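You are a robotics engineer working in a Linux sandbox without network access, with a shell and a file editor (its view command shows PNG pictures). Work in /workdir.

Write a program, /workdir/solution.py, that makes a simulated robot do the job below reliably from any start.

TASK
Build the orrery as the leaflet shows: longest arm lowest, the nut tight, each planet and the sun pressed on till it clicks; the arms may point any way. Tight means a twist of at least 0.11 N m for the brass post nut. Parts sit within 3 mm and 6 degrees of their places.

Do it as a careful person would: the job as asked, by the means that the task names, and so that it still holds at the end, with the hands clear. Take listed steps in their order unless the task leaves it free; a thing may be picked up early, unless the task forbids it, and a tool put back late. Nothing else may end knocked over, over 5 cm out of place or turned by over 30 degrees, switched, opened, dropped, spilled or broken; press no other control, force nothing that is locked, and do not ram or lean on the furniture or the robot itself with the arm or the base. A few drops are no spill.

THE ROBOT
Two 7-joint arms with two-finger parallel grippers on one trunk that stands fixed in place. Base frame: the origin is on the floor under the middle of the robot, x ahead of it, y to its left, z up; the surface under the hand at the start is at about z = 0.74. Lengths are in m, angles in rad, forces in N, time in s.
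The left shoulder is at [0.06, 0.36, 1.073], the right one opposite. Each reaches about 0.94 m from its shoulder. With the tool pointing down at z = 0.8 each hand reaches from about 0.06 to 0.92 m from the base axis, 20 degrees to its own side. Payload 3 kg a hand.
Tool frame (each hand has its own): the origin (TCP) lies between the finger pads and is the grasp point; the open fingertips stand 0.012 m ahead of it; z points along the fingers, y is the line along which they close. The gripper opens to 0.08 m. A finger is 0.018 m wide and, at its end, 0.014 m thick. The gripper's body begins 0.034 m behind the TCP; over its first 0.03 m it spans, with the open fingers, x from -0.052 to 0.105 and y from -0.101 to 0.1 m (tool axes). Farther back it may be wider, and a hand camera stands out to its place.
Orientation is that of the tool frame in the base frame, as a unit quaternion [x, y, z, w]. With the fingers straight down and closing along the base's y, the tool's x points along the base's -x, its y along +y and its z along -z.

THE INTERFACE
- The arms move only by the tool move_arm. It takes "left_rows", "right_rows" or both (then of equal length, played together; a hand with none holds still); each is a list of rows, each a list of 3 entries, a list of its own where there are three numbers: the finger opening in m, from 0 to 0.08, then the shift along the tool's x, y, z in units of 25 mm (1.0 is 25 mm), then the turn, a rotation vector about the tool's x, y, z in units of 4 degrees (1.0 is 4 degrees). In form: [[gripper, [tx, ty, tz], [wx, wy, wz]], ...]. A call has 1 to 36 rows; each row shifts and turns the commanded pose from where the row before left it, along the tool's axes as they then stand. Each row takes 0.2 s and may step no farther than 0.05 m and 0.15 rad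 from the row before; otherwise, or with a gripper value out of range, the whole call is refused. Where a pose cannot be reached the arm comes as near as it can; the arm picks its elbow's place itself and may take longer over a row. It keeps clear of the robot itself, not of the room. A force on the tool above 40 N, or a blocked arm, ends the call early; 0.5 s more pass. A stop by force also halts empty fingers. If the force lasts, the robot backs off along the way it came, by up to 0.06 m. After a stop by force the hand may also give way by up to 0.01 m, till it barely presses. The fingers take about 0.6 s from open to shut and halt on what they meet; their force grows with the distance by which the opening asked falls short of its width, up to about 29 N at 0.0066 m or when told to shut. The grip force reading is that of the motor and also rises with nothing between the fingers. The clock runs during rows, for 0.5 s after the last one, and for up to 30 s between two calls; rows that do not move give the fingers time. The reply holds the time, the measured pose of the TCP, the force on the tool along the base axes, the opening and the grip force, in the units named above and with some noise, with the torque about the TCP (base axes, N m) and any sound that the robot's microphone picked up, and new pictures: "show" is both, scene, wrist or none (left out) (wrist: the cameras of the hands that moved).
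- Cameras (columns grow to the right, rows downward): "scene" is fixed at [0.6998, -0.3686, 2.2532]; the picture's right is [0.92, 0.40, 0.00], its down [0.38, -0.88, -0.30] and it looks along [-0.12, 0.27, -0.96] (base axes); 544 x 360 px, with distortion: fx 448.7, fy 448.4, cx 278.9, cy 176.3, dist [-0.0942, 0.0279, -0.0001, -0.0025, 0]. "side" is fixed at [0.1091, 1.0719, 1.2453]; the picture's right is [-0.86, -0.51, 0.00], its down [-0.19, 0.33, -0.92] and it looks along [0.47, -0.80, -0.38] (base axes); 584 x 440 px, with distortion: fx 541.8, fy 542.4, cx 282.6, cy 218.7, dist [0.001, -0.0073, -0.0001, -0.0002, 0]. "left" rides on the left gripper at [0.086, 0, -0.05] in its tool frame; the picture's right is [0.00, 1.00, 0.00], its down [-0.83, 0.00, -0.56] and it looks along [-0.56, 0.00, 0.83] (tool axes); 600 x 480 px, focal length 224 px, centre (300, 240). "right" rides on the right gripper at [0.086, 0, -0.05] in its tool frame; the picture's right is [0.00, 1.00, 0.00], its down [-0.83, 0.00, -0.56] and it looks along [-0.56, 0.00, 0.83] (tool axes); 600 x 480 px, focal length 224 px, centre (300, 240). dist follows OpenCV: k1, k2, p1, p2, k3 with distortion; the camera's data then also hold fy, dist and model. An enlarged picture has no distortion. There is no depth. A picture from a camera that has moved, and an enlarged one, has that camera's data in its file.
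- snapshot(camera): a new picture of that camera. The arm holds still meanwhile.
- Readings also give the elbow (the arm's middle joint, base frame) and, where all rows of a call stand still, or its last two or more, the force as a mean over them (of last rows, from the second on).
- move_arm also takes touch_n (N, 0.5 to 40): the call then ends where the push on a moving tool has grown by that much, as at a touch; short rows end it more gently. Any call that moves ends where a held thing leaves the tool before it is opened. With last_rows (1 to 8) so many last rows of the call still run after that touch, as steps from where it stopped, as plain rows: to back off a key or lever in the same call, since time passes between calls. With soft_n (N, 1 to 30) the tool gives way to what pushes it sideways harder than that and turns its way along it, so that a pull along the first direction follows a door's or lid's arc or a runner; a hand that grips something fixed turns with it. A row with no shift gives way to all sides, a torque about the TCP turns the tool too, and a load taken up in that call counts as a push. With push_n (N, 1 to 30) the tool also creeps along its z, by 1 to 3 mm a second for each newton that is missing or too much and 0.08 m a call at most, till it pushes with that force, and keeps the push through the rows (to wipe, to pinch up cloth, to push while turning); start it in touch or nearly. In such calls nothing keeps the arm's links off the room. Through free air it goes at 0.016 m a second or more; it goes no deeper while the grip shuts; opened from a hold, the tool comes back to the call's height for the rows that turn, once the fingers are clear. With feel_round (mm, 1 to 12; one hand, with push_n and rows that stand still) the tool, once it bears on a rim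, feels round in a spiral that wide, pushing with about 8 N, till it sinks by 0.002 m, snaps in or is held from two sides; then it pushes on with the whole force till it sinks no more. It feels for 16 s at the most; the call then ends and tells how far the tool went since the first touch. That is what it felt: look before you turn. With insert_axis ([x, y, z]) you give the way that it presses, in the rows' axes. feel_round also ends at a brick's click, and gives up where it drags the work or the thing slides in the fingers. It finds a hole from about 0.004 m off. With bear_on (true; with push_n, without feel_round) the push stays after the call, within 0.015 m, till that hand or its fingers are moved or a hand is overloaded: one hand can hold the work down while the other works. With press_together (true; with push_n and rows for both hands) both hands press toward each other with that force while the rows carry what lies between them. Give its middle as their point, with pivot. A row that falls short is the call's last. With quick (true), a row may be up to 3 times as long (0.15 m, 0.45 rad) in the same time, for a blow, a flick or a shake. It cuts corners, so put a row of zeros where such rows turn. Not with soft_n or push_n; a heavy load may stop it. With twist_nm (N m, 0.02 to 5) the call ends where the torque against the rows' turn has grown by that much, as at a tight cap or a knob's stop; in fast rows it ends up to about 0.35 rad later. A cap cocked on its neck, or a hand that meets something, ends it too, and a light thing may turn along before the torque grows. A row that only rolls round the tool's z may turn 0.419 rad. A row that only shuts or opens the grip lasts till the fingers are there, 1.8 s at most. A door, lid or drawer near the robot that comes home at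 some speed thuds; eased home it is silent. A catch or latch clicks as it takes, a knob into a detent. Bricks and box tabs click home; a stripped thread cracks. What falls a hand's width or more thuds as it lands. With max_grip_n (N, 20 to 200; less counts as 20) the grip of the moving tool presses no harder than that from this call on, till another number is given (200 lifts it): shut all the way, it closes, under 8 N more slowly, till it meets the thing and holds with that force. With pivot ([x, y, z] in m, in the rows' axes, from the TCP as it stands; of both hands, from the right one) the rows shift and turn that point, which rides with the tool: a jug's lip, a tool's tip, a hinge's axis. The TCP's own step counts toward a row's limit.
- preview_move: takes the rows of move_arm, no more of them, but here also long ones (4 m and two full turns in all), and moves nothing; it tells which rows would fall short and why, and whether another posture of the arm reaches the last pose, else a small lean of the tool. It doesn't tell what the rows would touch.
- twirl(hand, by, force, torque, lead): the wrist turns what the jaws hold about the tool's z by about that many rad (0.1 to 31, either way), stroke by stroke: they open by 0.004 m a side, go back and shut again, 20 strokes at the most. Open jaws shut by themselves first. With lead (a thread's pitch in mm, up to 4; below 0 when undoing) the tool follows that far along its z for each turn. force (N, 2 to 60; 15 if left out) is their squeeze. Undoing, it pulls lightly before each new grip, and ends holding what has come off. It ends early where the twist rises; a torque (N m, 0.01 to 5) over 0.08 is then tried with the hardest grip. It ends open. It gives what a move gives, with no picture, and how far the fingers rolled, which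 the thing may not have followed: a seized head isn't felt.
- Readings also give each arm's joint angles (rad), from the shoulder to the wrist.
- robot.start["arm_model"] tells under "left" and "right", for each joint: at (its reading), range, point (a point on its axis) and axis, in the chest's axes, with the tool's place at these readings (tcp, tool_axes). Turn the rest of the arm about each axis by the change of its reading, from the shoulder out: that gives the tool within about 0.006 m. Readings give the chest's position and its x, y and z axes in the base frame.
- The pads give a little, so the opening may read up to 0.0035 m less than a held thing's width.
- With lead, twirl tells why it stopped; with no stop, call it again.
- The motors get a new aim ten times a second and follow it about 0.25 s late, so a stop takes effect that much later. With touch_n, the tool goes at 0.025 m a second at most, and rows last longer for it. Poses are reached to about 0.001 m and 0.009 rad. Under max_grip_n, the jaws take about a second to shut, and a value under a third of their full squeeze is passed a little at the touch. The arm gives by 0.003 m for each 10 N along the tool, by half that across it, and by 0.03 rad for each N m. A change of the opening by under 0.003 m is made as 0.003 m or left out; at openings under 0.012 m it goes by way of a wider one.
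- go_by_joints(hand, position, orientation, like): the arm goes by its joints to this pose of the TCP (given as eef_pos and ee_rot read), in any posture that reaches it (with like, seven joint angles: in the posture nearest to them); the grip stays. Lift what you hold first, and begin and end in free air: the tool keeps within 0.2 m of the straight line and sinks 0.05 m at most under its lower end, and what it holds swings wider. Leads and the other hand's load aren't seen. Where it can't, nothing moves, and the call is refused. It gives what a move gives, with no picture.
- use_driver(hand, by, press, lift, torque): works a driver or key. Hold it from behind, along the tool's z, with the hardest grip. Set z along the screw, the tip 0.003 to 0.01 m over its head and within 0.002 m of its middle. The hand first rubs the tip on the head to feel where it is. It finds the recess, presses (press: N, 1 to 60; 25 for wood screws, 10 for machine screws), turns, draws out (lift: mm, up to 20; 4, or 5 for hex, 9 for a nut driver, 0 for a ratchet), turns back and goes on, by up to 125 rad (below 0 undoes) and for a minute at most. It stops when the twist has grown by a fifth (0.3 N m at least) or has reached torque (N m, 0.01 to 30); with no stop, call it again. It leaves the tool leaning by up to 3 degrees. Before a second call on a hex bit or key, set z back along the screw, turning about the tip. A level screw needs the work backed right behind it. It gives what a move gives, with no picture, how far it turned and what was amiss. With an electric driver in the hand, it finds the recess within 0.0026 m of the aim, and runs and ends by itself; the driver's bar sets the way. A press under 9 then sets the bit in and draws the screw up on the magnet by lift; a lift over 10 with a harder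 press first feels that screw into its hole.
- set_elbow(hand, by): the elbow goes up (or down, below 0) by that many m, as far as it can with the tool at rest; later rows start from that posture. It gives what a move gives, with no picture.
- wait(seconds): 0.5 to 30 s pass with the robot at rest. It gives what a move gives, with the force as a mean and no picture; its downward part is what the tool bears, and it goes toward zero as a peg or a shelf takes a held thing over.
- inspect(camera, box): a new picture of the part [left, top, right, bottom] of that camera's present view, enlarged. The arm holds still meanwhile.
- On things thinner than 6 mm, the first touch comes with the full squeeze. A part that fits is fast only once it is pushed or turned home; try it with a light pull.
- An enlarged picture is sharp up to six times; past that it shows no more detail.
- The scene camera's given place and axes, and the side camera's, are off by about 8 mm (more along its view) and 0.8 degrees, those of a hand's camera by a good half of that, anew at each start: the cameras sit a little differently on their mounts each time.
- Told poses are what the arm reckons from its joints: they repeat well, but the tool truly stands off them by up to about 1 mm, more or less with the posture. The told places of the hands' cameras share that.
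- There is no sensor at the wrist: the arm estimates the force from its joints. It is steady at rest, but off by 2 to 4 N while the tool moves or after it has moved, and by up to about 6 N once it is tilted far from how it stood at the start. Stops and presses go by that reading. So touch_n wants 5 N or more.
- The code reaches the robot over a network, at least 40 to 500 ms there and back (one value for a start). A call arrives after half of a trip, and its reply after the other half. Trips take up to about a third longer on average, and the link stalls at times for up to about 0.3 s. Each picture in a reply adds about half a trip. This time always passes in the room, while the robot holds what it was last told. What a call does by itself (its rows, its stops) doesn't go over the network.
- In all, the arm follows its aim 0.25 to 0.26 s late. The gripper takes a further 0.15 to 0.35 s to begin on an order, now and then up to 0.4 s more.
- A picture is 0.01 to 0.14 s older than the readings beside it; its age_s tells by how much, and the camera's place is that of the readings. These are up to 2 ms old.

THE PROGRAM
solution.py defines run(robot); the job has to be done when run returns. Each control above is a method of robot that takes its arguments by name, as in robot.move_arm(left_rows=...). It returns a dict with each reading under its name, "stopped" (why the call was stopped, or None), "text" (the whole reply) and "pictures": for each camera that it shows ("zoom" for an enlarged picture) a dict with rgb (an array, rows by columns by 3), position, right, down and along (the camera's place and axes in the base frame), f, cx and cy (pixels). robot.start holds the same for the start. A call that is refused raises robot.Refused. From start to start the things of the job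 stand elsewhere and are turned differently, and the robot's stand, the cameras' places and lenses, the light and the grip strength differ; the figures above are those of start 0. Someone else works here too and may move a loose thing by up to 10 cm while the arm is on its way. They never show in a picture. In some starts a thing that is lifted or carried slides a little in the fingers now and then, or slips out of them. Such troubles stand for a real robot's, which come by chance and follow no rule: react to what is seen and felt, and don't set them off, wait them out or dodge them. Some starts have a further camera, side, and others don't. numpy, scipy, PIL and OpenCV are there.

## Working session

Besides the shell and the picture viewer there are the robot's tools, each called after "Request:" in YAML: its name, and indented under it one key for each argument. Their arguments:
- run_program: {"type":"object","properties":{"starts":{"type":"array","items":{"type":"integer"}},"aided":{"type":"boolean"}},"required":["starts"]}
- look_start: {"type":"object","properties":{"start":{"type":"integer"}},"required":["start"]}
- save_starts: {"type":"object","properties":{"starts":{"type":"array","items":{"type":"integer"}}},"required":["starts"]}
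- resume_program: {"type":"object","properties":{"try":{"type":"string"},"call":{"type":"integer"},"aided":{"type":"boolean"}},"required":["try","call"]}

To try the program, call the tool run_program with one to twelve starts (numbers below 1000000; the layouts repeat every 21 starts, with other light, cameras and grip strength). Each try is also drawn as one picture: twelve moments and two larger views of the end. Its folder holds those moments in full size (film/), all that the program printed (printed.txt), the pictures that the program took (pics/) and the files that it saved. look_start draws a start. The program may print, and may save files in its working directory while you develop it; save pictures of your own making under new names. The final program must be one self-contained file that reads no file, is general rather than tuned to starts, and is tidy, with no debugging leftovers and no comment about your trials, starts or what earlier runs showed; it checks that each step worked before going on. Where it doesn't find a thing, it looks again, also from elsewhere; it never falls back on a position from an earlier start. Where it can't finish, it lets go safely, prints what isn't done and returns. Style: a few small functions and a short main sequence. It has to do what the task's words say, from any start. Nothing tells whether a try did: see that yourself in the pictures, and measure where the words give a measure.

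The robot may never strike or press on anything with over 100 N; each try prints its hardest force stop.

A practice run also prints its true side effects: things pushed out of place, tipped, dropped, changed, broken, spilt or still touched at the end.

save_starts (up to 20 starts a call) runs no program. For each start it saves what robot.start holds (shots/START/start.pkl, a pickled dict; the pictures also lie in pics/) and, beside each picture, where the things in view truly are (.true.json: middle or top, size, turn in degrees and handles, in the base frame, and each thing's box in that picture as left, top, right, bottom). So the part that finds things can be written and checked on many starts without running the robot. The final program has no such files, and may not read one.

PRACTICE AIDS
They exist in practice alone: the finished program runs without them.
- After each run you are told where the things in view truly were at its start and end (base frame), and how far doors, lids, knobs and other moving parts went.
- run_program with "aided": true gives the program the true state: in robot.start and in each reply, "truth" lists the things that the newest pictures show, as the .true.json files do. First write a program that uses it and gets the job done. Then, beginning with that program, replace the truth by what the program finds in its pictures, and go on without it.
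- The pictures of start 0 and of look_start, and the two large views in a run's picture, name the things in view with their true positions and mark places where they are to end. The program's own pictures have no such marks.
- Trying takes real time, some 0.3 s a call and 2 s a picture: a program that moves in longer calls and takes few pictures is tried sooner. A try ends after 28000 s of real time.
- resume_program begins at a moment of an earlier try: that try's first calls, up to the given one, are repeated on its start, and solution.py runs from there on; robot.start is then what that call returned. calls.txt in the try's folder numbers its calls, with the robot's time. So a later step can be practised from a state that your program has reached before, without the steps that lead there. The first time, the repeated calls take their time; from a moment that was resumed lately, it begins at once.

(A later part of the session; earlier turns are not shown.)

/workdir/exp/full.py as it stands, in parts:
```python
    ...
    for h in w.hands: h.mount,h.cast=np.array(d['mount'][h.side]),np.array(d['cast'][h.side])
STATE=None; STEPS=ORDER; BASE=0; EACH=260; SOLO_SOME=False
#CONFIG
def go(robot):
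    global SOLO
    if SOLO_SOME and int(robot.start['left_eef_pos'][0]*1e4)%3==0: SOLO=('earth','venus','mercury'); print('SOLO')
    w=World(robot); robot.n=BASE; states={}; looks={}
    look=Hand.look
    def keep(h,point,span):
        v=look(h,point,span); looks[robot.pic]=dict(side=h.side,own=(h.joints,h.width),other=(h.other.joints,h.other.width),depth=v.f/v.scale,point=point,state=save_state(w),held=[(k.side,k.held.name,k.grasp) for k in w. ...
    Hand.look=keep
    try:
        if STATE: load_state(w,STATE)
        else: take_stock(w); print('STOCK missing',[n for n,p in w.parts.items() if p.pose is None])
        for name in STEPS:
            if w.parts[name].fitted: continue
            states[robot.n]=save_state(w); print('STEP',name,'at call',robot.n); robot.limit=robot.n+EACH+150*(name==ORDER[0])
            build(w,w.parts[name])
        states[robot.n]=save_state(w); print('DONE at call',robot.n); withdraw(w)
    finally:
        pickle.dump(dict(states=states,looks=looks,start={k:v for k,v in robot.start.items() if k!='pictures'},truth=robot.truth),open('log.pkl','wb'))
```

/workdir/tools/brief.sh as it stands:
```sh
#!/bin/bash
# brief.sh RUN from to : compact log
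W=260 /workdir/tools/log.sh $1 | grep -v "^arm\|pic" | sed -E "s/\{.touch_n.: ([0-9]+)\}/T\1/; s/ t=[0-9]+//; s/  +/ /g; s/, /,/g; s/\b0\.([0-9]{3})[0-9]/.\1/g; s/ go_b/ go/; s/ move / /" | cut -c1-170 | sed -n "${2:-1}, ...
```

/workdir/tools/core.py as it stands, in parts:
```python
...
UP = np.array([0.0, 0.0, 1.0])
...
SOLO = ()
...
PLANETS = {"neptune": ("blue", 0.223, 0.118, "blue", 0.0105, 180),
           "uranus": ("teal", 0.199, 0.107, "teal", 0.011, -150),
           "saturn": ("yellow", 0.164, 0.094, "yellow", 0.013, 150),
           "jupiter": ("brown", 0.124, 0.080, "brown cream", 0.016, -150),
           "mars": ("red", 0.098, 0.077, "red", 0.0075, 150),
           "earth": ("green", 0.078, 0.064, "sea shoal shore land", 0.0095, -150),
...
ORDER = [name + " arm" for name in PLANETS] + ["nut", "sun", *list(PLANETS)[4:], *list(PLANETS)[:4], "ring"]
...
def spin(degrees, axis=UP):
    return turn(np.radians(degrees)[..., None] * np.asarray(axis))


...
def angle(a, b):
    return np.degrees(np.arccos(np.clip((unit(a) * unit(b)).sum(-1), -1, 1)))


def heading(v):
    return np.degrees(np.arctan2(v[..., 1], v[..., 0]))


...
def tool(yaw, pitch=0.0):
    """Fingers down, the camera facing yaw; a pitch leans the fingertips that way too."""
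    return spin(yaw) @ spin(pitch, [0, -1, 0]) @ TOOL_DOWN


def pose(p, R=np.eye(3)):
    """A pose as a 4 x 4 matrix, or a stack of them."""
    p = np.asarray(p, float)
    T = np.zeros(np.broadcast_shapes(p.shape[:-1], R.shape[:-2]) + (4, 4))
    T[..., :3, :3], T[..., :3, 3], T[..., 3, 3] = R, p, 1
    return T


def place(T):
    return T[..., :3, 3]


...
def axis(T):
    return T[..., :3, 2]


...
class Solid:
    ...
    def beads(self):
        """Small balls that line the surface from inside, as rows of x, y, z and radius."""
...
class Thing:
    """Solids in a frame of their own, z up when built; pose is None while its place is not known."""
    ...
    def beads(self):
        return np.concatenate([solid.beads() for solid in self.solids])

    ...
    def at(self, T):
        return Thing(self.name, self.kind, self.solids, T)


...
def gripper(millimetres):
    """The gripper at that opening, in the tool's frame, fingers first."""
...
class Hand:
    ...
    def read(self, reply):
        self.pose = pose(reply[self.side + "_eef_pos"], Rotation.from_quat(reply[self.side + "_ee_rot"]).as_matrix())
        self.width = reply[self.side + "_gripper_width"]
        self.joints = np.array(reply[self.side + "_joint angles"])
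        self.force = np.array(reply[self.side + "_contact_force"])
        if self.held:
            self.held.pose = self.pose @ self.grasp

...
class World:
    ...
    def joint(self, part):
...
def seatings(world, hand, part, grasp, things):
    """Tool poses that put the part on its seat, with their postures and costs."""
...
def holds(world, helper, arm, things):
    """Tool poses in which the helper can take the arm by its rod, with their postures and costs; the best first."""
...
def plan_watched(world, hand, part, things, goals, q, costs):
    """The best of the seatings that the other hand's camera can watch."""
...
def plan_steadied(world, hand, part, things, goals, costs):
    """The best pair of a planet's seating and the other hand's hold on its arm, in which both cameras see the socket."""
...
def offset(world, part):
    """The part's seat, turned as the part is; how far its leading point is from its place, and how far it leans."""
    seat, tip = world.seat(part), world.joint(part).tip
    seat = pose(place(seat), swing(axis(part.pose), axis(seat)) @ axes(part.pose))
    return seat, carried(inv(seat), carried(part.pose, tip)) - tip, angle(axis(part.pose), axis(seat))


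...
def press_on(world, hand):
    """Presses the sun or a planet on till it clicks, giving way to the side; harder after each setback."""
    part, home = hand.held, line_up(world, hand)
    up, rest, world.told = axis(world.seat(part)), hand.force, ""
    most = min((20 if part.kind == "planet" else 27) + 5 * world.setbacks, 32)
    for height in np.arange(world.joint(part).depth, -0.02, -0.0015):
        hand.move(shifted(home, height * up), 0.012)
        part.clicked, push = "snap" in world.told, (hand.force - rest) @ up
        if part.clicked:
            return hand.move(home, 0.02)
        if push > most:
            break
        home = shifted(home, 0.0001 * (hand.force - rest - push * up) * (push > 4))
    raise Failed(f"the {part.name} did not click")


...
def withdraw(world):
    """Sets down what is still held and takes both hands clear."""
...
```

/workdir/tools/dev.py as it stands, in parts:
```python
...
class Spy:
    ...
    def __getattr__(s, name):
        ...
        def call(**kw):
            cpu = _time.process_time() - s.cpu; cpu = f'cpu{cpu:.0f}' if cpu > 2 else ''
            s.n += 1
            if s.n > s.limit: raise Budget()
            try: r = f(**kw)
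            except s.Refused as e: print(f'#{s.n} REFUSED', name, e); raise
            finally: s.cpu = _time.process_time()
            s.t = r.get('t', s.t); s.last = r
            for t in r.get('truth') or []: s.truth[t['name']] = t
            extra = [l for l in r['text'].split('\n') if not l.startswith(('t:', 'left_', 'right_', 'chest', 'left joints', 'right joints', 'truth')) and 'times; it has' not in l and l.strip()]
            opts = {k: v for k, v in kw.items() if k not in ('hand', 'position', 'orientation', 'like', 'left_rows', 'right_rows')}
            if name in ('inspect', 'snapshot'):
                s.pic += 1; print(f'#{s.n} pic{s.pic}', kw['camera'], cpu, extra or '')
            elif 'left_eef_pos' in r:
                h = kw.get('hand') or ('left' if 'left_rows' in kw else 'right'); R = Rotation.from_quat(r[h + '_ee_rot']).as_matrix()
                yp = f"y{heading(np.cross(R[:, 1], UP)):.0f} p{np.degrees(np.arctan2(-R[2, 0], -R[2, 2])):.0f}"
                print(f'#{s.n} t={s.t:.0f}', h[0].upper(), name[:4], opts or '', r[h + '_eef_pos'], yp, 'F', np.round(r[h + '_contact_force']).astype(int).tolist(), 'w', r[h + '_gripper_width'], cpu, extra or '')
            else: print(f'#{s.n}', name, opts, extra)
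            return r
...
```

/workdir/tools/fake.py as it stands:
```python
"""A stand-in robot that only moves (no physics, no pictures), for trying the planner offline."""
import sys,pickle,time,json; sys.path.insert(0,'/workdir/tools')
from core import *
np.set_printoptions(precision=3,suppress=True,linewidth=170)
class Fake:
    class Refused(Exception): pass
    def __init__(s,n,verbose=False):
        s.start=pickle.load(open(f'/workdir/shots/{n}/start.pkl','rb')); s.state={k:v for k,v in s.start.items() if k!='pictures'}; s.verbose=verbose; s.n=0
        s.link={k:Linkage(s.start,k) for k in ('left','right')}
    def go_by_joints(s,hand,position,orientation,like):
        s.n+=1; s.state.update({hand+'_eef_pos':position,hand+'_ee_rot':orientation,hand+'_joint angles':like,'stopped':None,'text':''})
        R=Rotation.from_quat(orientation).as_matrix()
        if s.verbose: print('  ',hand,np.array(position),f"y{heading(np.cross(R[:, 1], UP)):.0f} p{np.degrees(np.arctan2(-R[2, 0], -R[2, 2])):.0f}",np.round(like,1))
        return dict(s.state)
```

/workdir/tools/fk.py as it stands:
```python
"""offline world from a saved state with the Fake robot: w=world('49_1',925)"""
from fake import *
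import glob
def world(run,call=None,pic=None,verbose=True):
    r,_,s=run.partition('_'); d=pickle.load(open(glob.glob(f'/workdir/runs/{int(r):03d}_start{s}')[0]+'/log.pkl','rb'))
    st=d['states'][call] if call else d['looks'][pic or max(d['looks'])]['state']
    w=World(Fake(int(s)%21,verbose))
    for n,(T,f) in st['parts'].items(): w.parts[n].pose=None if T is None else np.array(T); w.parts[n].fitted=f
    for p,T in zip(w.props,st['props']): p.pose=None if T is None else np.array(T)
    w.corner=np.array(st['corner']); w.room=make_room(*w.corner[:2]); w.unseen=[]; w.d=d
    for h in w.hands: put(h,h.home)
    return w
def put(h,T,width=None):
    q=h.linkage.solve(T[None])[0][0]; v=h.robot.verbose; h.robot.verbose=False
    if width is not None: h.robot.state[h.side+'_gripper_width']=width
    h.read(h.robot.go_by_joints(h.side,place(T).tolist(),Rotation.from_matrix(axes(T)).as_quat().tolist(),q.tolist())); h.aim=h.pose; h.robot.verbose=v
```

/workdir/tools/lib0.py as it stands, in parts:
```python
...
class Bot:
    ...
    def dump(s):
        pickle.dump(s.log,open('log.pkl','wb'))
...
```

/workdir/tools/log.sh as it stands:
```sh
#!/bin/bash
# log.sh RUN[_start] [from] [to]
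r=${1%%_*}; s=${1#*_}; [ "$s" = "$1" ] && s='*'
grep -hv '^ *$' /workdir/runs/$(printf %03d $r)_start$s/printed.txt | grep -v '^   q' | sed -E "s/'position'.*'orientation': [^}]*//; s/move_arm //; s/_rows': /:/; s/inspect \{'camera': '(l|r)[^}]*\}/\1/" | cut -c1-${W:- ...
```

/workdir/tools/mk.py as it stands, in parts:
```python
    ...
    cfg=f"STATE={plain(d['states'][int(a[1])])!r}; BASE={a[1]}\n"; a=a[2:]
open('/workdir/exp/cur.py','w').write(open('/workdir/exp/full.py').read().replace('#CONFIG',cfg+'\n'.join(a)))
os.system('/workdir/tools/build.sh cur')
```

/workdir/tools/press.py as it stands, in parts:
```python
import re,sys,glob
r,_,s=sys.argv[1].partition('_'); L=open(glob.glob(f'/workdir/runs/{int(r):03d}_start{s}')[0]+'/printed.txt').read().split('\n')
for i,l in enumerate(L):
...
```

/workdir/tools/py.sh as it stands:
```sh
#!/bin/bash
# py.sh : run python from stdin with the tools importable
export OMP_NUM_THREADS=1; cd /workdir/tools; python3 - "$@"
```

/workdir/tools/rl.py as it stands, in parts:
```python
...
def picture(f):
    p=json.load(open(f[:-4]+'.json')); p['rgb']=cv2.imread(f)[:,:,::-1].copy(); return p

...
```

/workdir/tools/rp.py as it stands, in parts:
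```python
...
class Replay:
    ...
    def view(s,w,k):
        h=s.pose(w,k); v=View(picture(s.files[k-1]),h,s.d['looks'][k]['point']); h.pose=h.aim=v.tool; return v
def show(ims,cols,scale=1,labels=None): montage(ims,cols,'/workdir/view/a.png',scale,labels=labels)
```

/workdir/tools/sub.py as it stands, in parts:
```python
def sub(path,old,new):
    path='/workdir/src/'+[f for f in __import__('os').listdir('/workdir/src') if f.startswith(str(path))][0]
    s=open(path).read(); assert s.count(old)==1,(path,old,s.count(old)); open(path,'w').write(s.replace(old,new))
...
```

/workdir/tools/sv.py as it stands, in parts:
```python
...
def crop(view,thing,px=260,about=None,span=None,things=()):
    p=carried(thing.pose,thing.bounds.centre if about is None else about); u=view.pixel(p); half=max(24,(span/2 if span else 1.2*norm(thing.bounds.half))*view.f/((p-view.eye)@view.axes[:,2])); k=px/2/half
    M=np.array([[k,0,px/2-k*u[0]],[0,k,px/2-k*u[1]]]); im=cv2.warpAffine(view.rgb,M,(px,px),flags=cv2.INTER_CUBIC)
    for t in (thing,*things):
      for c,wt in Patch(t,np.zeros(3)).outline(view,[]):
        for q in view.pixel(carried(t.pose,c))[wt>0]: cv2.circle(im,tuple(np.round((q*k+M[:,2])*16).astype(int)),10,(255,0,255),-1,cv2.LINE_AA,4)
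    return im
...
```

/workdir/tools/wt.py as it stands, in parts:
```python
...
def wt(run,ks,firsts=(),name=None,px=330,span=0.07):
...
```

```bash
cd /workdir; cat > tools/presses.py <<'E'
"""presses.py RUN [regex]: force profile of each press: lean, last miss, then (sunk mm: Fz)"""
import sys,re,glob
for d in sorted(glob.glob(f'/workdir/runs/{int(sys.argv[1]):03d}_start*')):
    step=None; rows=[]; miss=''; n=0
    for l in open(d+'/printed.txt'):
        if l.startswith('STEP'): step=l[5:].split(' at ')[0]
        if not step or 'arm' in step or step in('nut','ring'): continue
        m=re.match(r"#(\d+) t=\d+ ([LR]) move +\[([^]]*)\] y(\S+) p(\S+) F \[([^]]*)\]",l)
        if l.startswith('miss'): miss=re.sub(r' +',' ',l[5:].strip()); rows=[]; n+=1
        elif m and miss:
            rows.append((m[2],[float(x) for x in m[3].split(',')],[int(x) for x in m[6].split(',')],m[5]))
        if ('snap' in l or 'not click' in l) and rows:
            rows=[r for r in rows if r[0]==rows[0][0] and r[1][2]<rows[0][1][2]+0.002]
            print(d.split('start')[1],step,n,miss,'p'+rows[0][3],' '.join(f"{1000*(rows[0][1][2]-r[1][2]):.0f}:{r[2][2]-rows[0][2][2]}" for r in rows[1:]),'SNAP' if 'snap' in l else 'NO'); rows=[]; miss=''; n=0
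E
python3 tools/presses.py 55 | grep -v " sun "
```

```text
12 mars 7 [-0.16 -0.07 2.26] 0.9 p48 2:1 2:4 3:6 4:7 5:8 5:8 7:8 8:9 SNAP
12 earth 2 [-0.05 -0.11 2.63] 0.3 p35 1:0 2:2 3:4 4:5 5:4 6:7 7:8 11:5 SNAP
12 venus 6 [ 0.2 -0.43 2.15] 0.5 p55 1:1 2:3 2:5 4:6 5:8 6:7 7:9 8:11 9:13 9:15 10:17 10:20 10:22 NO
12 venus 5 [-0.07 0.16 1.95] 0.4 p61 1:2 2:3 3:5 4:6 5:9 7:6 SNAP
12 mercury 3 [-0.32 -0.07 2.74] 0.6 p37 1:2 2:3 3:4 4:5 6:5 7:5 SNAP
12 neptune 8 [-0.1 0.13 2.98] 0.7 p30 2:1 3:1 4:3 4:6 5:5 7:4 SNAP
12 uranus 4 [-0.12 -0.02 2.05] 0.5 p63 2:2 3:4 3:6 5:7 5:9 6:11 9:8 SNAP
12 saturn 6 [-0.02 -0.1 2.24] 0.1 p51 1:2 2:3 2:5 3:8 4:10 5:12 5:13 6:16 7:16 8:18 9:17 SNAP
12 jupiter 5 [0.08 0.12 1.97] 0.4 p25 2:2 3:4 3:6 4:7 5:8 6:9 9:9 10:9 SNAP
13 mars 10 [-0.01 -0.17 1.61] 0.1 p42 1:0 3:2 3:3 5:4 5:5 7:5 8:5 SNAP
13 earth 18 [-0.02 -0.09 1.9 ] 0.7 p42 1:1 3:3 4:4 4:5 6:5 8:4 SNAP
13 venus 6 [-0.11 -0.02 1.89] 0.3 p57 1:1 2:2 2:3 3:4 4:5 6:4 7:4 SNAP
13 mercury 4 [ 0.27 -0.22 2.33] 0.5 p50 1:2 2:3 3:4 5:6 6:7 6:8 9:5 SNAP
13 neptune 5 [-0.13 -0.12 2.16] 0.2 p63 1:3 2:4 3:5 4:7 5:8 7:8 8:9 SNAP
13 uranus 8 [-0.29 -0.19 2.72] 0.1 p34 1:-1 4:-1 5:0 6:0 7:1 8:3 8:4 9:9 9:11 10:14 10:17 10:20 NO
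13 uranus 9 [ 0.17 -0.32 2.48] 0.5 p31 2:1 3:0 5:0 6:0 7:1 8:2 9:4 9:8 10:11 10:13 11:17 11:20 11:23 12:23 14:24 16:20 18:22 18:23 NO
13 uranus 9 [-0.26 0.11 1.94] 0.9 p40 1:1 1:4 3:5 3:6 5:8 7:6 SNAP
22 mars 3 [-0.2 -0.06 2.53] 0.5 p36 1:1 2:3 3:4 4:5 5:6 5:8 7:7 8:7 SNAP
5 mars 7 [-0.14 0.28 1.37] 0.2 p35 1:0 3:2 4:3 4:3 5:4 7:4 8:5 SNAP
5 earth 6 [0.15 0.18 2.51] 0.3 p45 1:2 1:4 2:6 3:7 4:6 5:9 5:11 6:13 7:15 7:17 7:19 NO
5 earth 6 [-0.44 0.15 2.07] 0.1 p43 1:1 2:3 2:5 4:5 4:8 5:9 6:10 7:12 7:15 8:17 8:20 8:23 9:25 NO
5 earth 3 [-0.04 0.03 2.22] 0.6 p47 1:1 2:3 2:5 3:6 4:9 5:11 7:9 8:9 SNAP
5 venus 4 [ 0.18 -0.22 2.09] 0.1 p84 1:1 2:3 2:5 3:7 4:8 5:9 5:11 6:12 9:8 SNAP
5 mercury 7 [0.27 0.14 2.84] 0.2 p41 2:3 3:3 3:5 4:6 5:7 7:7 7:8 SNAP
5 neptune 7 [ 0.12 -0.33 2.66] 0.1 p33 1:1 2:2 3:4 4:5 5:7 6:6 8:6 SNAP
5 uranus 3 [ 0.1 -0.14 1.9 ] 0.1 p33 1:0 2:3 3:5 3:6 4:7 5:9 6:10 9:7 SNAP
5 saturn 5 [0.09 0.23 2.69] 1.3 p35 1:2 1:3 2:5 3:6 3:7 4:9 4:10 5:12 6:13 8:12 SNAP
5 jupiter 3 [-0.11 -0.23 2.17] 0.1 p43 1:2 2:4 2:6 3:9 4:9 5:12 5:13 6:16 6:18 8:17 10:17 SNAP
8 mars 5 [0.29 0.08 1.51] 0.1 p37 1:2 2:5 2:7 3:7 4:8 5:10 5:12 8:9 SNAP
8 earth 6 [0.16 0.32 2.98] 0.1 p32 1:3 2:6 2:9 4:11 5:12 5:12 7:10 9:11 SNAP
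8 venus 3 [0. 0.02 1.98] 0.3 p33 1:0 2:2 2:4 3:5 4:7 4:7 5:9 6:10 9:7 SNAP
8 mercury 4 [ 0.23 -0. 1.93] 0.4 p42 1:1 2:2 3:3 4:4 4:5 6:4 8:4 SNAP
8 neptune 3 [-0.13 0.2 1.37] 0.5 p29 1:1 2:2 2:4 3:7 5:8 5:9 6:10 9:7 SNAP
8 uranus 7 [ 0.05 -0.21 2.23] 0.4 p51 1:0 3:2 3:4 4:4 5:7 7:7 9:6 SNAP
8 saturn 5 [-0.19 -0.35 2.18] 0.4 p33 1:3 2:3 2:4 3:6 3:8 4:9 5:11 5:12 6:15 6:16 10:13 SNAP
8 jupiter 5 [ 0.09 -0.15 2.43] 0.2 p47 1:2 2:3 3:4 4:7 5:8 6:11 7:11 9:11 SNAP
9 mars 6 [0.12 0.07 2.42] 0.2 p37 1:2 1:3 2:5 2:5 4:7 4:8 5:9 6:11 9:10 SNAP
9 earth 4 [-0.15 0.31 2.18] 0.2 p42 1:2 2:5 3:6 4:8 5:9 7:7 8:8 SNAP
9 venus 14 [-0.05 -0.1 2.78] 0.9 p7 1:3 2:5 3:4 3:6 4:8 4:11 4:12 4:13 4:15 5:17 5:19 6:20 7:20 9:20 19:8 19:9 21:8 23:7 NO
9 venus 6 [-0.33 0.03 2.11] 0.6 p44 1:2 2:4 2:4 3:6 4:7 4:7 5:8 6:10 9:10 SNAP
9 mercury 8 [0.05 0.32 2.53] 0.3 p39 1:2 2:4 3:5 3:5 4:7 5:8 7:7 8:8 SNAP
9 neptune 7 [ 0.23 -0.19 2.18] 0.6 p29 1:1 2:2 3:4 3:6 4:8 6:10 7:7 9:9 SNAP
9 uranus 5 [-0.27 0.16 1.85] 0.5 p41 1:1 2:3 3:4 4:5 6:6 7:6 SNAP
9 saturn 7 [0.19 0.12 1.76] 0.8 p33 1:1 2:2 3:4 3:6 4:7 5:10 5:11 6:13 6:15 7:16 10:13 SNAP
9 jupiter 5 [0.27 0.15 2.3 ] 0.3 p38 1:2 2:3 2:6 3:8 5:7 5:9 6:11 7:10 9:10 SNAP
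```

```bash
cd /workdir; tools/brief.sh 55_13 | awk '/STEP saturn at/{f=1} f' | cut -c1-120 | head -44; tools/py.sh <<E
from rp import *
R=Replay('55_13')
ks=[k for k,e in R.d['looks'].items() if e['held'] and e['held'][0][1]=='saturn']; print(ks)
ks=[ks[0]-2,ks[0]-1]+ks
show([picture(R.files[k-1])['rgb'] for k in ks],5,0.45,labels=ks)
E
```

```text
STEP saturn at call 1145
#1146 L go [.340,.380,1.1196] y0 p-0 F [-1,4,0] w .016 
#1147 R go [.507,-.235,.907] y-15 p20 F [1,-3,1] w .031 
#1149 R go [.555,-0.26,.912] y120 p10 F [0,-2,1] w .031 
close saturn 0.6
#1151 R [.555,-0.26,.912] y120 p10 F [0,-2,1] w .048 cpu3 
#1152 R go [0.546,-.250,.826] y-144 p0 F [0,-1,1] w .048 
#1153 R T9 [.546,-.250,.766] y-145 p0 F [0,-1,1] w .048 
#1154 R [.546,-.250,.765] y-145 p0 F [0,-1,1] w .030 
#1155 R T12 [.546,-.249,.825] y-145 p0 F [1,-1,-2] w .030 
#1156 L [.340,.380,1.1198] y-0 p-0 F [-2,4,1] w .016 
#1157 L go [0.468,0.253,.864] y105 p-91 F [-5,0,4] w .016 
#1159 R go [.546,-.250,.976] y-145 p0 F [1,-1,-2] w .030 
#1160 R go [.476,.207,.935] y68 p46 F [-1,-2,-1] w .030 
base 0.87
peg 1.5 63.6 [ 2.4 -2.3 -0.7]
watch 0.49 [0.3 1.6 2.7]
miss [ 12.55 -12.86 34.44] 65.5
#1163 R [.476,.207,.935] y68 p46 F [-1,-2,-1] w .030 
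Trying again: the saturn has turned too far in the fingers.
#1164 R go [.623,-.267,1.0401] y68 p46 F [-2,-2,0] w .030 
#1165 R go [.624,-0.267,.809] y68 p46 F [-1,-2,1] w .030 
#1166 L go [.467,.253,.954] y105 p-91 F [-4,3,2] w .016 
#1167 L go [.568,.111,1.0652] y15 p10 F [0,3,0] w .016 
dial 0.77 [.623 .127 0.76 ]
#1169 L [0.569,.111,1.0652] y15 p10 F [1,3,0] w .016 cpu3 
#1170 L go [.469,.254,.945] y105 p-91 F [-5,2,3] w .016 
#1171 L go [.469,.254,.854] y105 p-91 F [-4,5,4] w .016 
#1173 R go [.476,.207,1.0837] y-174 p-9 F [-1,-2,0] w .030 
#1174 R go [.477,0.207,.932] y-174 p-9 F [-1,-3,0] w .030 
base 0.85
peg 1.9 17.0 [-2.1 2.3 -2.5]
watch 0.55 [-0.6 2.5 2.9]
miss [ 4.38 2.67 20.12] 20.2
#1177 R [.477,.207,.932] y-174 p-9 F [-1,-2,1] w .030 
Trying again: the saturn has turned too far in the fingers.
#1178 R go [.623,-.267,1.0404] y-84 p-9 F [0,-1,-2] w .030 
#1179 R go [.624,-.267,.890] y-84 p-9 F [-1,0,-1] w .030 
#1180 L go [.468,.254,.854] y105 p-91 F [-4,4,4] w .016 ['heard: thud','stopped (right hand): the held thing left the to
Trying again: the saturn has left the fingers.
#1181 R go [.598,-.232,1.0333] y-60 p20 F [2,-1,0] w 0.0 
#1183 R go [0.635,-.272,1.038] y165 p10 F [1,-1,0] w 0.0 
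close saturn 0.13
#1185 R go [.549,-.228,1.0915] y150 p-6 F [1,-2,-1] w 0.0 
[369, 370, 371, 372, 373, 374, 375]
```

View /workdir/view/a.png

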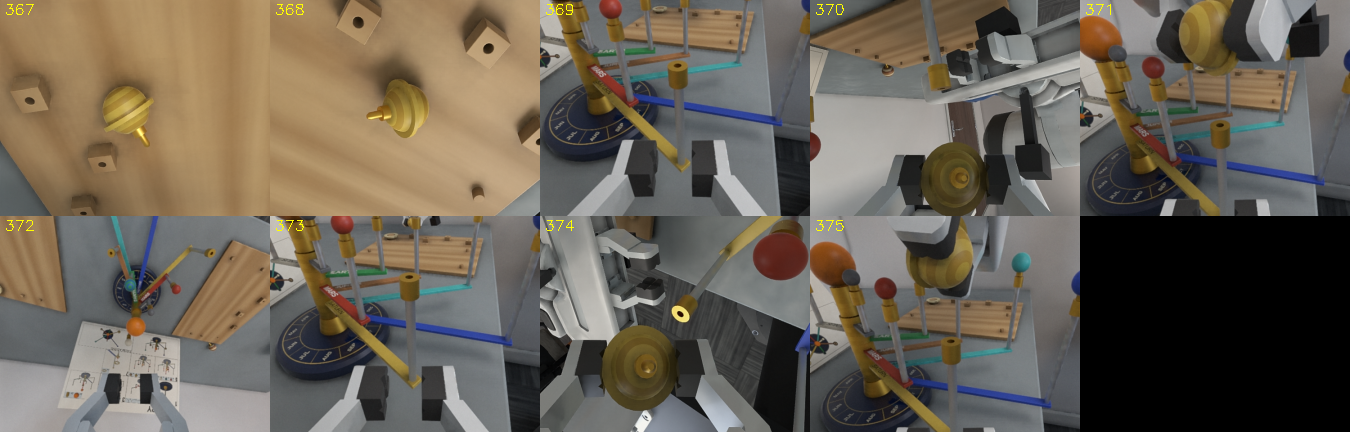

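```bash
cd /workdir
tools/py.sh <<E
from fk import *
import core
print(len(gripper(30).beads),[len(s.beads()) for s in gripper(30).solids])
for r,n in (('55_22','earth'),('55_25','mars')):
    w=world(r,verbose=False); p=w.parts[n]
    print(r,np.round(place(w.stand.pose),3),w.corner,[int(heading(w.parts[k+' arm'].pose[:3,0])) for k in PLANETS])
    things=[t for t in w.things() if t is not p]
    for hand in w.hands:
        hs=holds(w,hand.other,w.joint(p).base,things); print(' ',hand.side,'holds',len(hs),end=': ')
        for lean in (10,20,34,45,55,65):
            g=pose([0,0,0.004],spin(180,[1,0,0])@spin(lean,[0,1,0])); 
            if np.degrees(np.arctan2(-g[0,2],-g[2,2]))<0: g=pose([0,0,0.004],spin(180,[1,0,0])@spin(-lean,[0,1,0]))
            goals,q,c=seatings(w,hand,p,g,things)
            print(lean,len(goals),bool(len(goals) and plan_steadied(w,hand,p,things,goals,c)),bool(len(goals) and plan_watched(w,hand,p,things,goals,q,c)),end=' | ')
        print()
E
```

```text
1096 [54, 44, 44, 54, 44, 44, 270, 134, 34, 44, 246, 58, 26]
55_22 [0.603 0.115 0.74 ] [ 0.39  -0.534  0.74 ] [179, -151, 145, -131, 147, -151, 0, 156]
  left holds 9: 10 21 False True | 20 20 False True | 34 14 False True | 45 4 False True | 55 1 False False | 65 1 False False | 
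  right holds 2: 10 21 False True | 20 21 False True | 34 15 False True | 45 6 False True | 55 3 False True | 65 3 False True | 
55_25 [0.607 0.002 0.74 ] [ 0.436 -0.634  0.74 ] [178, -160, 151, -146, 161, -146, -4, 155]
  left holds 4: 10 21 False True | 20 17 False True | 34 12 False True | 45 7 False True | 55 3 False True | 65 2 False True | 
  right holds 12: 10 21 False True | 20 18 False True | 34 12 False True | 45 6 False True | 55 0 False False | 65 0 False False | 
```

```bash
cd /workdir; tools/brief.sh 55_25 | awk '/STEP mars at/{f=1} f' | grep -v "^close\|^dial" | cut -c1-100 | awk 'NR>4 && NR<24 || /#6[89][0-9]|#73[5-9]|#74[0-2]/'; echo; tools/brief.sh 55_8 | grep -A12 -B3 "^#506" | cut -c1-200
```

```text
#534 R [.623,-.145,.888] y150 p10 F [2,1,2] w .031 cpu4 
#535 R go [.609,-.138,.815] y156 p-22 F [2,-1,0] w .031 
#536 R T9 [.608,-.139,.755] y156 p-22 F [1,-2,0] w .031 
#537 R [.609,-.139,.755] y156 p-22 F [1,-2,0] w .013 
#538 R T12 [.608,-.139,.814] y156 p-22 F [1,-2,2] w .013 
#539 R go [.666,-.359,.810] y156 p-22 F [1,-3,1] w .013 
#540 L [.339,0.38,1.1201] y-0 p0 F [-1,0,0] w 0.015 
#541 L go [0.529,.085,.881] y75 p-81 F [0,2,-2] w 0.015 
#543 R go [.513,.036,0.981] y64 p49 F [0,-1,1] w .013 
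#544 R go [.514,.036,.941] y64 p49 F [1,-3,2] w .013 
base 0.85
peg 8.1 3.2 [ 0.4 -0.2 -0.4]
watch 0.83 [2.5 1.5 2.3]
miss [ 2.27 -1.37 23.27] 1.9
#547 R [0.513,.033,.928] y64 p49 F [0,-2,1] w .013 
#548 R [.512,.035,.919] y64 p49 F [0,-2,1] w .013 
watch 0.79 [2.5 1.4 2.5]
miss [6.6 0.55 1.86] 0.3
#551 R [.510,.027,.928] y64 p49 F [1,-2,1] w .013 
#680 R T9 [.626,-.224,.765] y-180 p-33 F [1,-3,2] w .013 
#681 R [.626,-.224,.765] y-180 p-33 F [1,-3,2] w .024 
#682 R [.601,-.224,.802] y-180 p-33 F [0,-3,1] w .024 
#683 R go [.688,-.209,.928] y-165 p30 F [1,1,1] w .024 
#684 R go [.688,-.208,.888] y-165 p30 F [-1,3,2] w .024 
#686 R go [.624,-.216,.900] y-45 p10 F [0,-2,0] w .024 
#688 R [.624,-.216,.900] y-45 p10 F [0,-2,0] w .030 cpu14 
#689 R go [.625,-.224,.825] y180 p-33 F [0,-3,0] w .030 
#690 R T9 [0.625,-.224,0.765] y180 p-33 F [0,-5,1] w .030 
#691 R [.625,-.224,.765] y180 p-33 F [0,-5,1] w .013 
#692 R T12 [.625,-.224,.824] y180 p-33 F [0,-3,1] w .013 
#693 R go [.625,-.223,.825] y180 p-33 F [0,-2,1] w .013 
#694 R T9 [.626,-.223,.774] y180 p-33 F [1,-4,2] w 0.0 ['stopped in row 3 (right hand): the held thi
#695 R go [.626,-.223,.815] y180 p-33 F [0,-4,1] w 0.0 
#696 R go [0.689,-.238,0.898] y165 p30 F [1,1,2] w 0.0 
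#698 R go [.626,-.232,.910] y60 p10 F [1,1,-1] w 0.0 
#735 R go [.624,-.223,.824] y-30 p-22 F [2,0,2] w .031 
#736 R T9 [.624,-.223,.764] y-30 p-22 F [1,1,1] w .031 
#737 R [0.624,-.223,.764] y-30 p-22 F [1,1,1] w .013 
#738 R T12 [0.624,-.223,.824] y-30 p-22 F [0,0,2] w .013 
#739 R go [.626,-.223,.824] y-30 p-24 F [1,1,1] w .013 
#740 R T9 [.626,-.224,.799] y-30 p-24 F [2,1,0] w 0.0 ['stopped in row 2 (right hand): the held thin
#741 R go [.586,-.221,.931] y0 p20 F [1,-2,0] w 0.0 

#503 L go [.723,.453,.894] y90 p10 F [0,-2,1] w .015 
close earth 0.75
#505 L [.723,.453,.894] y90 p10 F [-1,-2,0] w .034 cpu3 
#506 L go [.723,0.47,.814] y174 p-11 F [1,-1,2] w .034 
#507 L T9 [.724,.470,.754] y174 p-11 F [-1,-2,2] w .034 
#508 L [.723,.470,.757] y174 p-11 F [0,-2,3] w .020 ['stops so far: 1,the hardest at 40 N','stopped in row 1 (left hand): the force on the tool passed its limit at 40 N (
#509 L T12 [.724,.470,.817] y174 p-11 F [1,-2,0] w .020 ['stops so far: 1,the hardest at 40 N']
#510 L go [.724,.470,0.968] y174 p-11 F [1,-2,2] w .020 ['stops so far: 1,the hardest at 40 N']
#511 L go [.562,-.124,.827] y120 p-9 F [1,-2,2] w .020 ['stops so far: 1,the hardest at 40 N']
#512 L T9 [.562,-.124,.767] y120 p-9 F [0,-2,2] w .020 ['stops so far: 1,the hardest at 40 N']
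#513 L [.562,-.124,.767] y120 p-9 F [0,-2,2] w .031 ['stops so far: 1,the hardest at 40 N']
#514 L [.558,-.117,.811] y120 p-9 F [0,-1,-1] w .031 ['stops so far: 1,the hardest at 40 N']
#515 L go [.554,.185,1.0588] y-120 p-2 F [1,-2,0] w .031 ['stops so far: 1,the hardest at 40 N']
#516 L go [.340,.380,1.1203] y0 p0 F [2,-2,2] w .031 ['stops so far: 1,the hardest at 40 N']
#517 R go [.521,-.126,.899] y-0 p20 F [-2,1,1] w .024 ['stops so far: 1,the hardest at 40 N']
#519 R go [.568,-.121,.904] y-150 p10 F [1,-1,2] w .024 ['stops so far: 1,the hardest at 40 N']
```

```bash
cd /workdir; grep "^#50[0-9] pic" runs/055_start8/printed.txt | head -3; tools/py.sh <<E
from rp import *
import re
R=Replay('55_8')
k=[int(m[1]) for l in open('/workdir/runs/055_start8/printed.txt') for m in [re.match(r'#504 pic(\d+)',l)] if m][0]
w=R.world(k+1); p=R.world(k).parts['earth']; print(np.round(p.pose,3)[:3],np.round(w.props[0].pose,3)[:3])
g=gripper(34).at(pose([.724,.470,.754],tool(174,-11)))
ims=[]
for j in (k-1,k):
    v=R.view(w,j); ims.append(crop(v,p,450,span=0.12,things=[Thing('f','f',g.solids[:1]+g.solids[3:4],g.pose),w.props[0]]))
show(ims,2)
E
```

```text
#500 pic167 left  
#502 pic168 left  
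#504 pic169 left  
[[ 0.173 -0.974 -0.146  0.723]
 [ 0.441 -0.056  0.896  0.471]
 [-0.881 -0.219  0.42   0.75 ]] [[ 1.    -0.017  0.     0.547]
 [ 0.017  1.     0.     0.428]
 [ 0.     0.     1.     0.74 ]]
```

View /workdir/view/a.png

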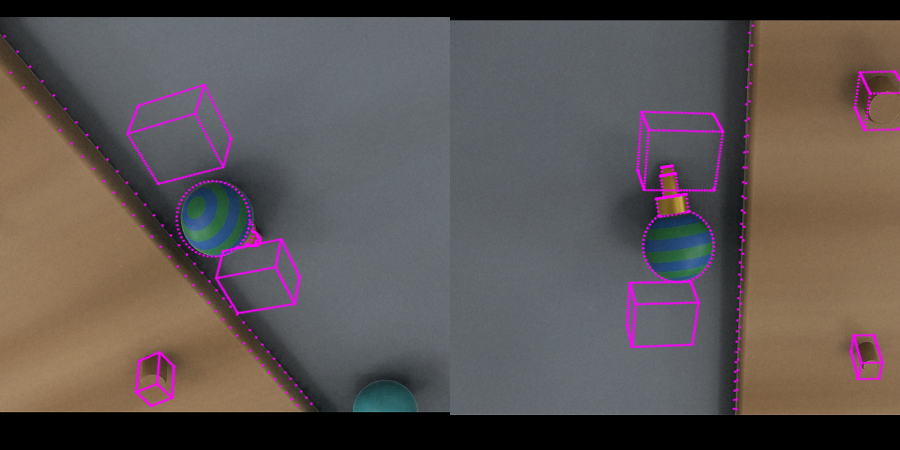

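```bash
cd /workdir; tools/py.sh <<E
from wt import *
import re,io,contextlib
def before(run,word,nth):
    last=[];out=[];first=None
    for l in open(f'/workdir/runs/055_start{run}/printed.txt'):
        m=re.match(r'#\d+ pic(\d+)',l)
        if m: last.append(int(m[1]))
        if word in l: out.append(last[-2])
    return out[nth]
ims=[]
for run,word,nth in (('13','uranus did not click',0),('13','uranus did not click',1),('5','earth did not click',0),('5','earth did not click',1),('9','venus did not click',0),('12','venus did not click',0)):
    k=before(run,word,nth); print(run,k); ims+=wt('55_'+run,[k],px=310,span=0.045)
show(ims,4)
E
```

```text
13 318
318 uranus watch 0.66 [-0.1  0.1 -0.1]
    miss [ 0.19 -0.29  2.64] 0.3 eye [-0.1  0.1 -0.1] grasp [-0.  0. -0.] 0.1 0.2s
13 338
338 uranus watch 0.67 [-0.1  0.1  0. ]
    miss [ 0.39 -0.35  2.37] 0.9 eye [-0.1  0.1  0. ] grasp [ 0.2  0.  -0.1] 0.0 0.2s
5 235
235 earth watch 0.6 [0.5 0.5 0.2]
    miss [0.95 0.36 2.59] 1.1 eye [0.5 0.5 0.2] grasp [-0.4 -0.1  0.2] 0.3 0.3s
5 249
249 earth watch 0.62 [0.6 0.5 0.2]
    miss [0.87 0.66 2.09] 0.5 eye [0.6 0.5 0.2] grasp [-0.3 -0.1  0.1] 0.2 0.3s
9 262
262 venus watch 0.72 [ 0.3  0.1 -0.2]
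    miss [ 0.78 -0.13  2.06] 0.9 eye [ 0.3  0.1 -0.2] grasp [ 0.  -0.1 -0.4] 0.3 0.3s
12 224
224 venus watch 0.73 [-0.  -0.5 -0.8]
    miss [ 0.21 -0.4   2.1 ] 0.5 eye [-0.  -0.5 -0.8] grasp [ 0.3  0.  -0.2] 0.1 0.2s
```

View /workdir/view/a.png

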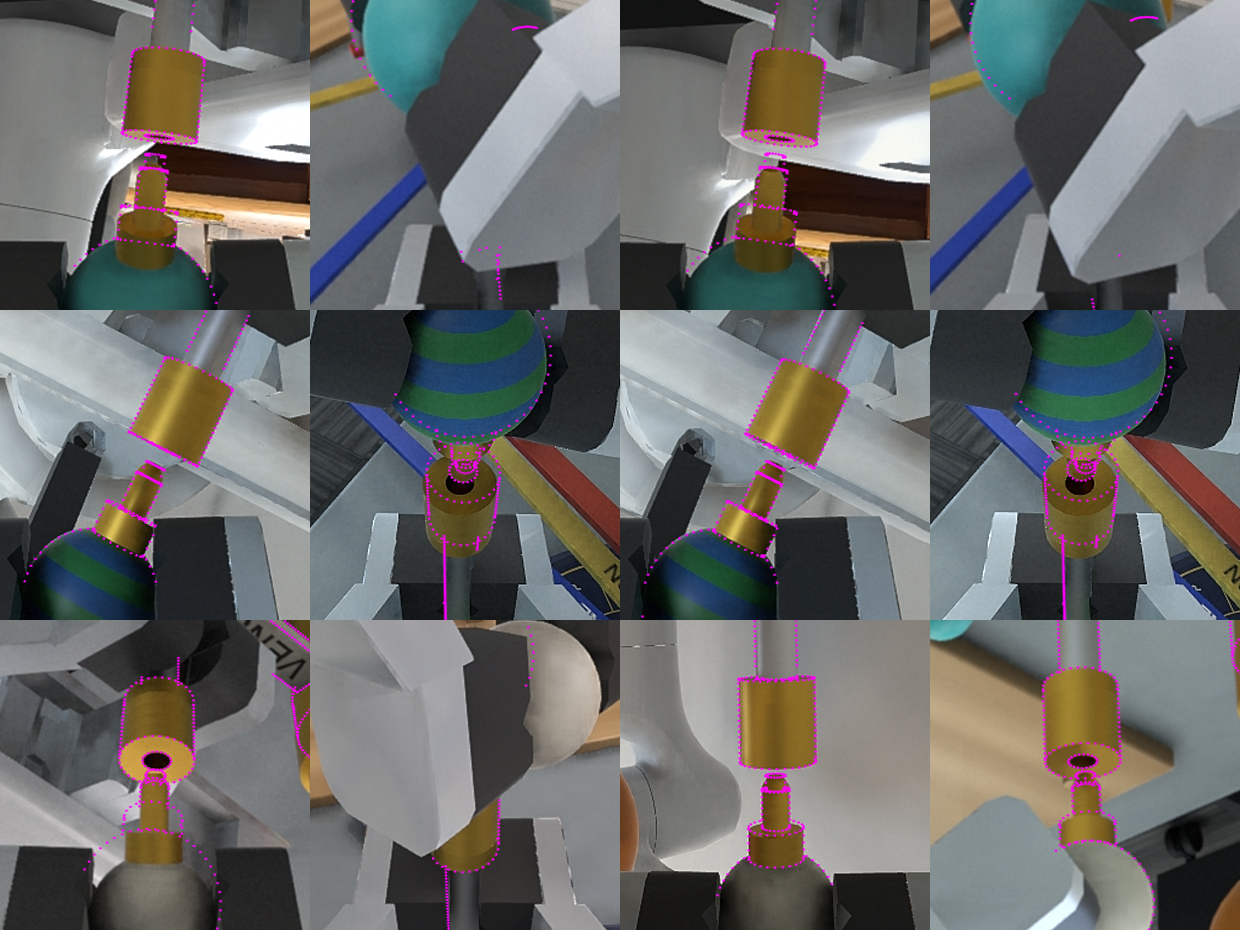

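```bash
cd /workdir; cp -r src /tmp/src_055; cat tools/sub.py; python3 - <<'E'
import re,glob
for f in glob.glob('/workdir/src/*.py'):
    s=open(f).read()
    t=re.sub(r'^ +print\("(watch|base|regrasp|peg|miss|past|close|arm|dial|hole|seated|seated mark)".*\n','',s,flags=re.M)
    if t!=s: open(f,'w').write(t)
E
grep -n "print(" src/*.py
python3 - <<'E'
p='/workdir/exp/full.py'; s=open(p).read()
s=s.replace("STATE=None; STEPS=ORDER; BASE=0; EACH=260; SOLO_SOME=False","""STATE=None; STEPS=ORDER; BASE=0; EACH=330
LAST={}
def spy(name,tell):
    f=globals()[name]
    def g(*a,**k):
        r=f(*a,**k); tell(r,*a,**k); return r
    globals()[name]=g
def mm(v,n=1): return np.round(1000*np.asarray(v),n)
def tell_watch(r,w,h,afresh=False):
    _,m,l=offset(w,h.held); print('miss' if not afresh else 'miss*',mm(m-w.joint(h.held).depth*UP,2),round(l,1),'w%.2f'%LAST['match'],mm(w.skew) if afresh else '')
def tell_seat(r,w,p):
    _,m,l=offset(w,p); print('seated','%.4f'%r,mm(m),round(l,1),'w%.2f'%LAST['match'])
spy('refine',lambda r,*a,**k:LAST.update(match=r[1])); spy('search',lambda r,*a,**k:LAST.update(mark=r[1]))
spy('register',lambda r,*a:print('base %.2f'%r)); spy('watch',tell_watch); spy('height_over_seat',tell_seat)
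spy('find_held',lambda r,p,*a:print('held',round(angle(axis(r),axis(p.pose)),1),mm(place(r)-place(p.pose))))
spy('look_closely',lambda r,w,p:print('close',p.name,r,'%.2f'%LAST['mark'],np.round(place(p.pose),3),round(angle(axis(p.pose),UP))))
spy('review',lambda r,w:print('dial',np.round(place(w.stand.pose)[:2],4),[round(heading(p.pose[:3,0])) for p in w.parts.values() if p.kind=='arm' and p.fitted]))
spy('find_hole',lambda r,*a:print('hole',r is not None)); spy('lay_down',lambda r,*a:print('LAID'))
spy('nudge',lambda r,w,p:print('NUDGED',p.name))
_put_on=put_on
def put_on(w,h,goal,hold):
    if h.held.kind=='planet' and hold is None: print('SOLO')
    return _put_on(w,h,goal,hold)""")
s=s.replace("""    global SOLO
    if SOLO_SOME and int(robot.start['left_eef_pos'][0]*1e4)%3==0: SOLO=('earth','venus','mercury'); print('SOLO')
""","")
s=s.replace("print('DONE at call',robot.n); withdraw(w)","print('DONE at call',robot.n); robot.limit=1e9; withdraw(w)")
s=s.replace("        pickle.dump(","        import resource; print('RSS',resource.getrusage(0).ru_maxrss//1024,'CPU',round(_time.process_time()))\n        pickle.dump(")
open(p,'w').write(s)
p='/workdir/tools/dev.py'; s=open(p).read()
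s=s.replace("'truth'))","'truth', 'stops so far'))"); open(p,'w').write(s)
E
cat > tools/story.sh <<'E'
#!/bin/bash
# story.sh RUN_START : steps, setbacks, sounds and stops only
W=360 /workdir/tools/log.sh $1 | sed -E "s/\['stops so far[^]]*\]//; s/, 'stops so far[^']*'//" | grep -v " twir " | grep "^STEP\|^Trying\|^SOLO\|^NUDGED\|^LAID\|^STOCK\|^FAILED\|^CRASH\|^DONE\|^RSS\|heard\|stopped\|REFUSED" | grep -v "heard: snap'" | sed -E "s/^#([0-9]+).* ([LR]) (go_b|move|twir).*\[.(heard: [a-z, ]*|stopped).*/@\1\2 \4/; s/^STEP (.*) at call /|\1 /; s/Trying again: /!/; s/heard: //; s/^#([0-9]+) REFUSED.*/@\1 refused/; s/ the / /g; s/!the /!/; s/ in fingers//" | uniq -c | sed -E 's/^ *1 //; s/^ *([0-9]+) /\1x /' | tr '\n' ' '; echo
E
```

```text
def sub(path,old,new):
    path='/workdir/src/'+[f for f in __import__('os').listdir('/workdir/src') if f.startswith(str(path))][0]
    s=open(path).read(); assert s.count(old)==1,(path,old,s.count(old)); open(path,'w').write(s.replace(old,new))
def between(path,first,after,new):
    path='/workdir/src/'+[f for f in __import__('os').listdir('/workdir/src') if f.startswith(str(path))][0]
    s=open(path).read(); assert s.count(first)==1,(first,s.count(first)); a=s.index(first); b=s.index(after,a+1) if after else len(s); open(path,'w').write(s[:a]+new+s[b:])
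src/50_world.py:41:        print(f"Trying again: {trouble}.")
src/90_main.py:65:        print("The orrery is built.")
src/90_main.py:67:        print(f"Stopped: {trouble}. Not done: {', '.join(name for name in ORDER if not world.parts[name].fitted)}.")
```

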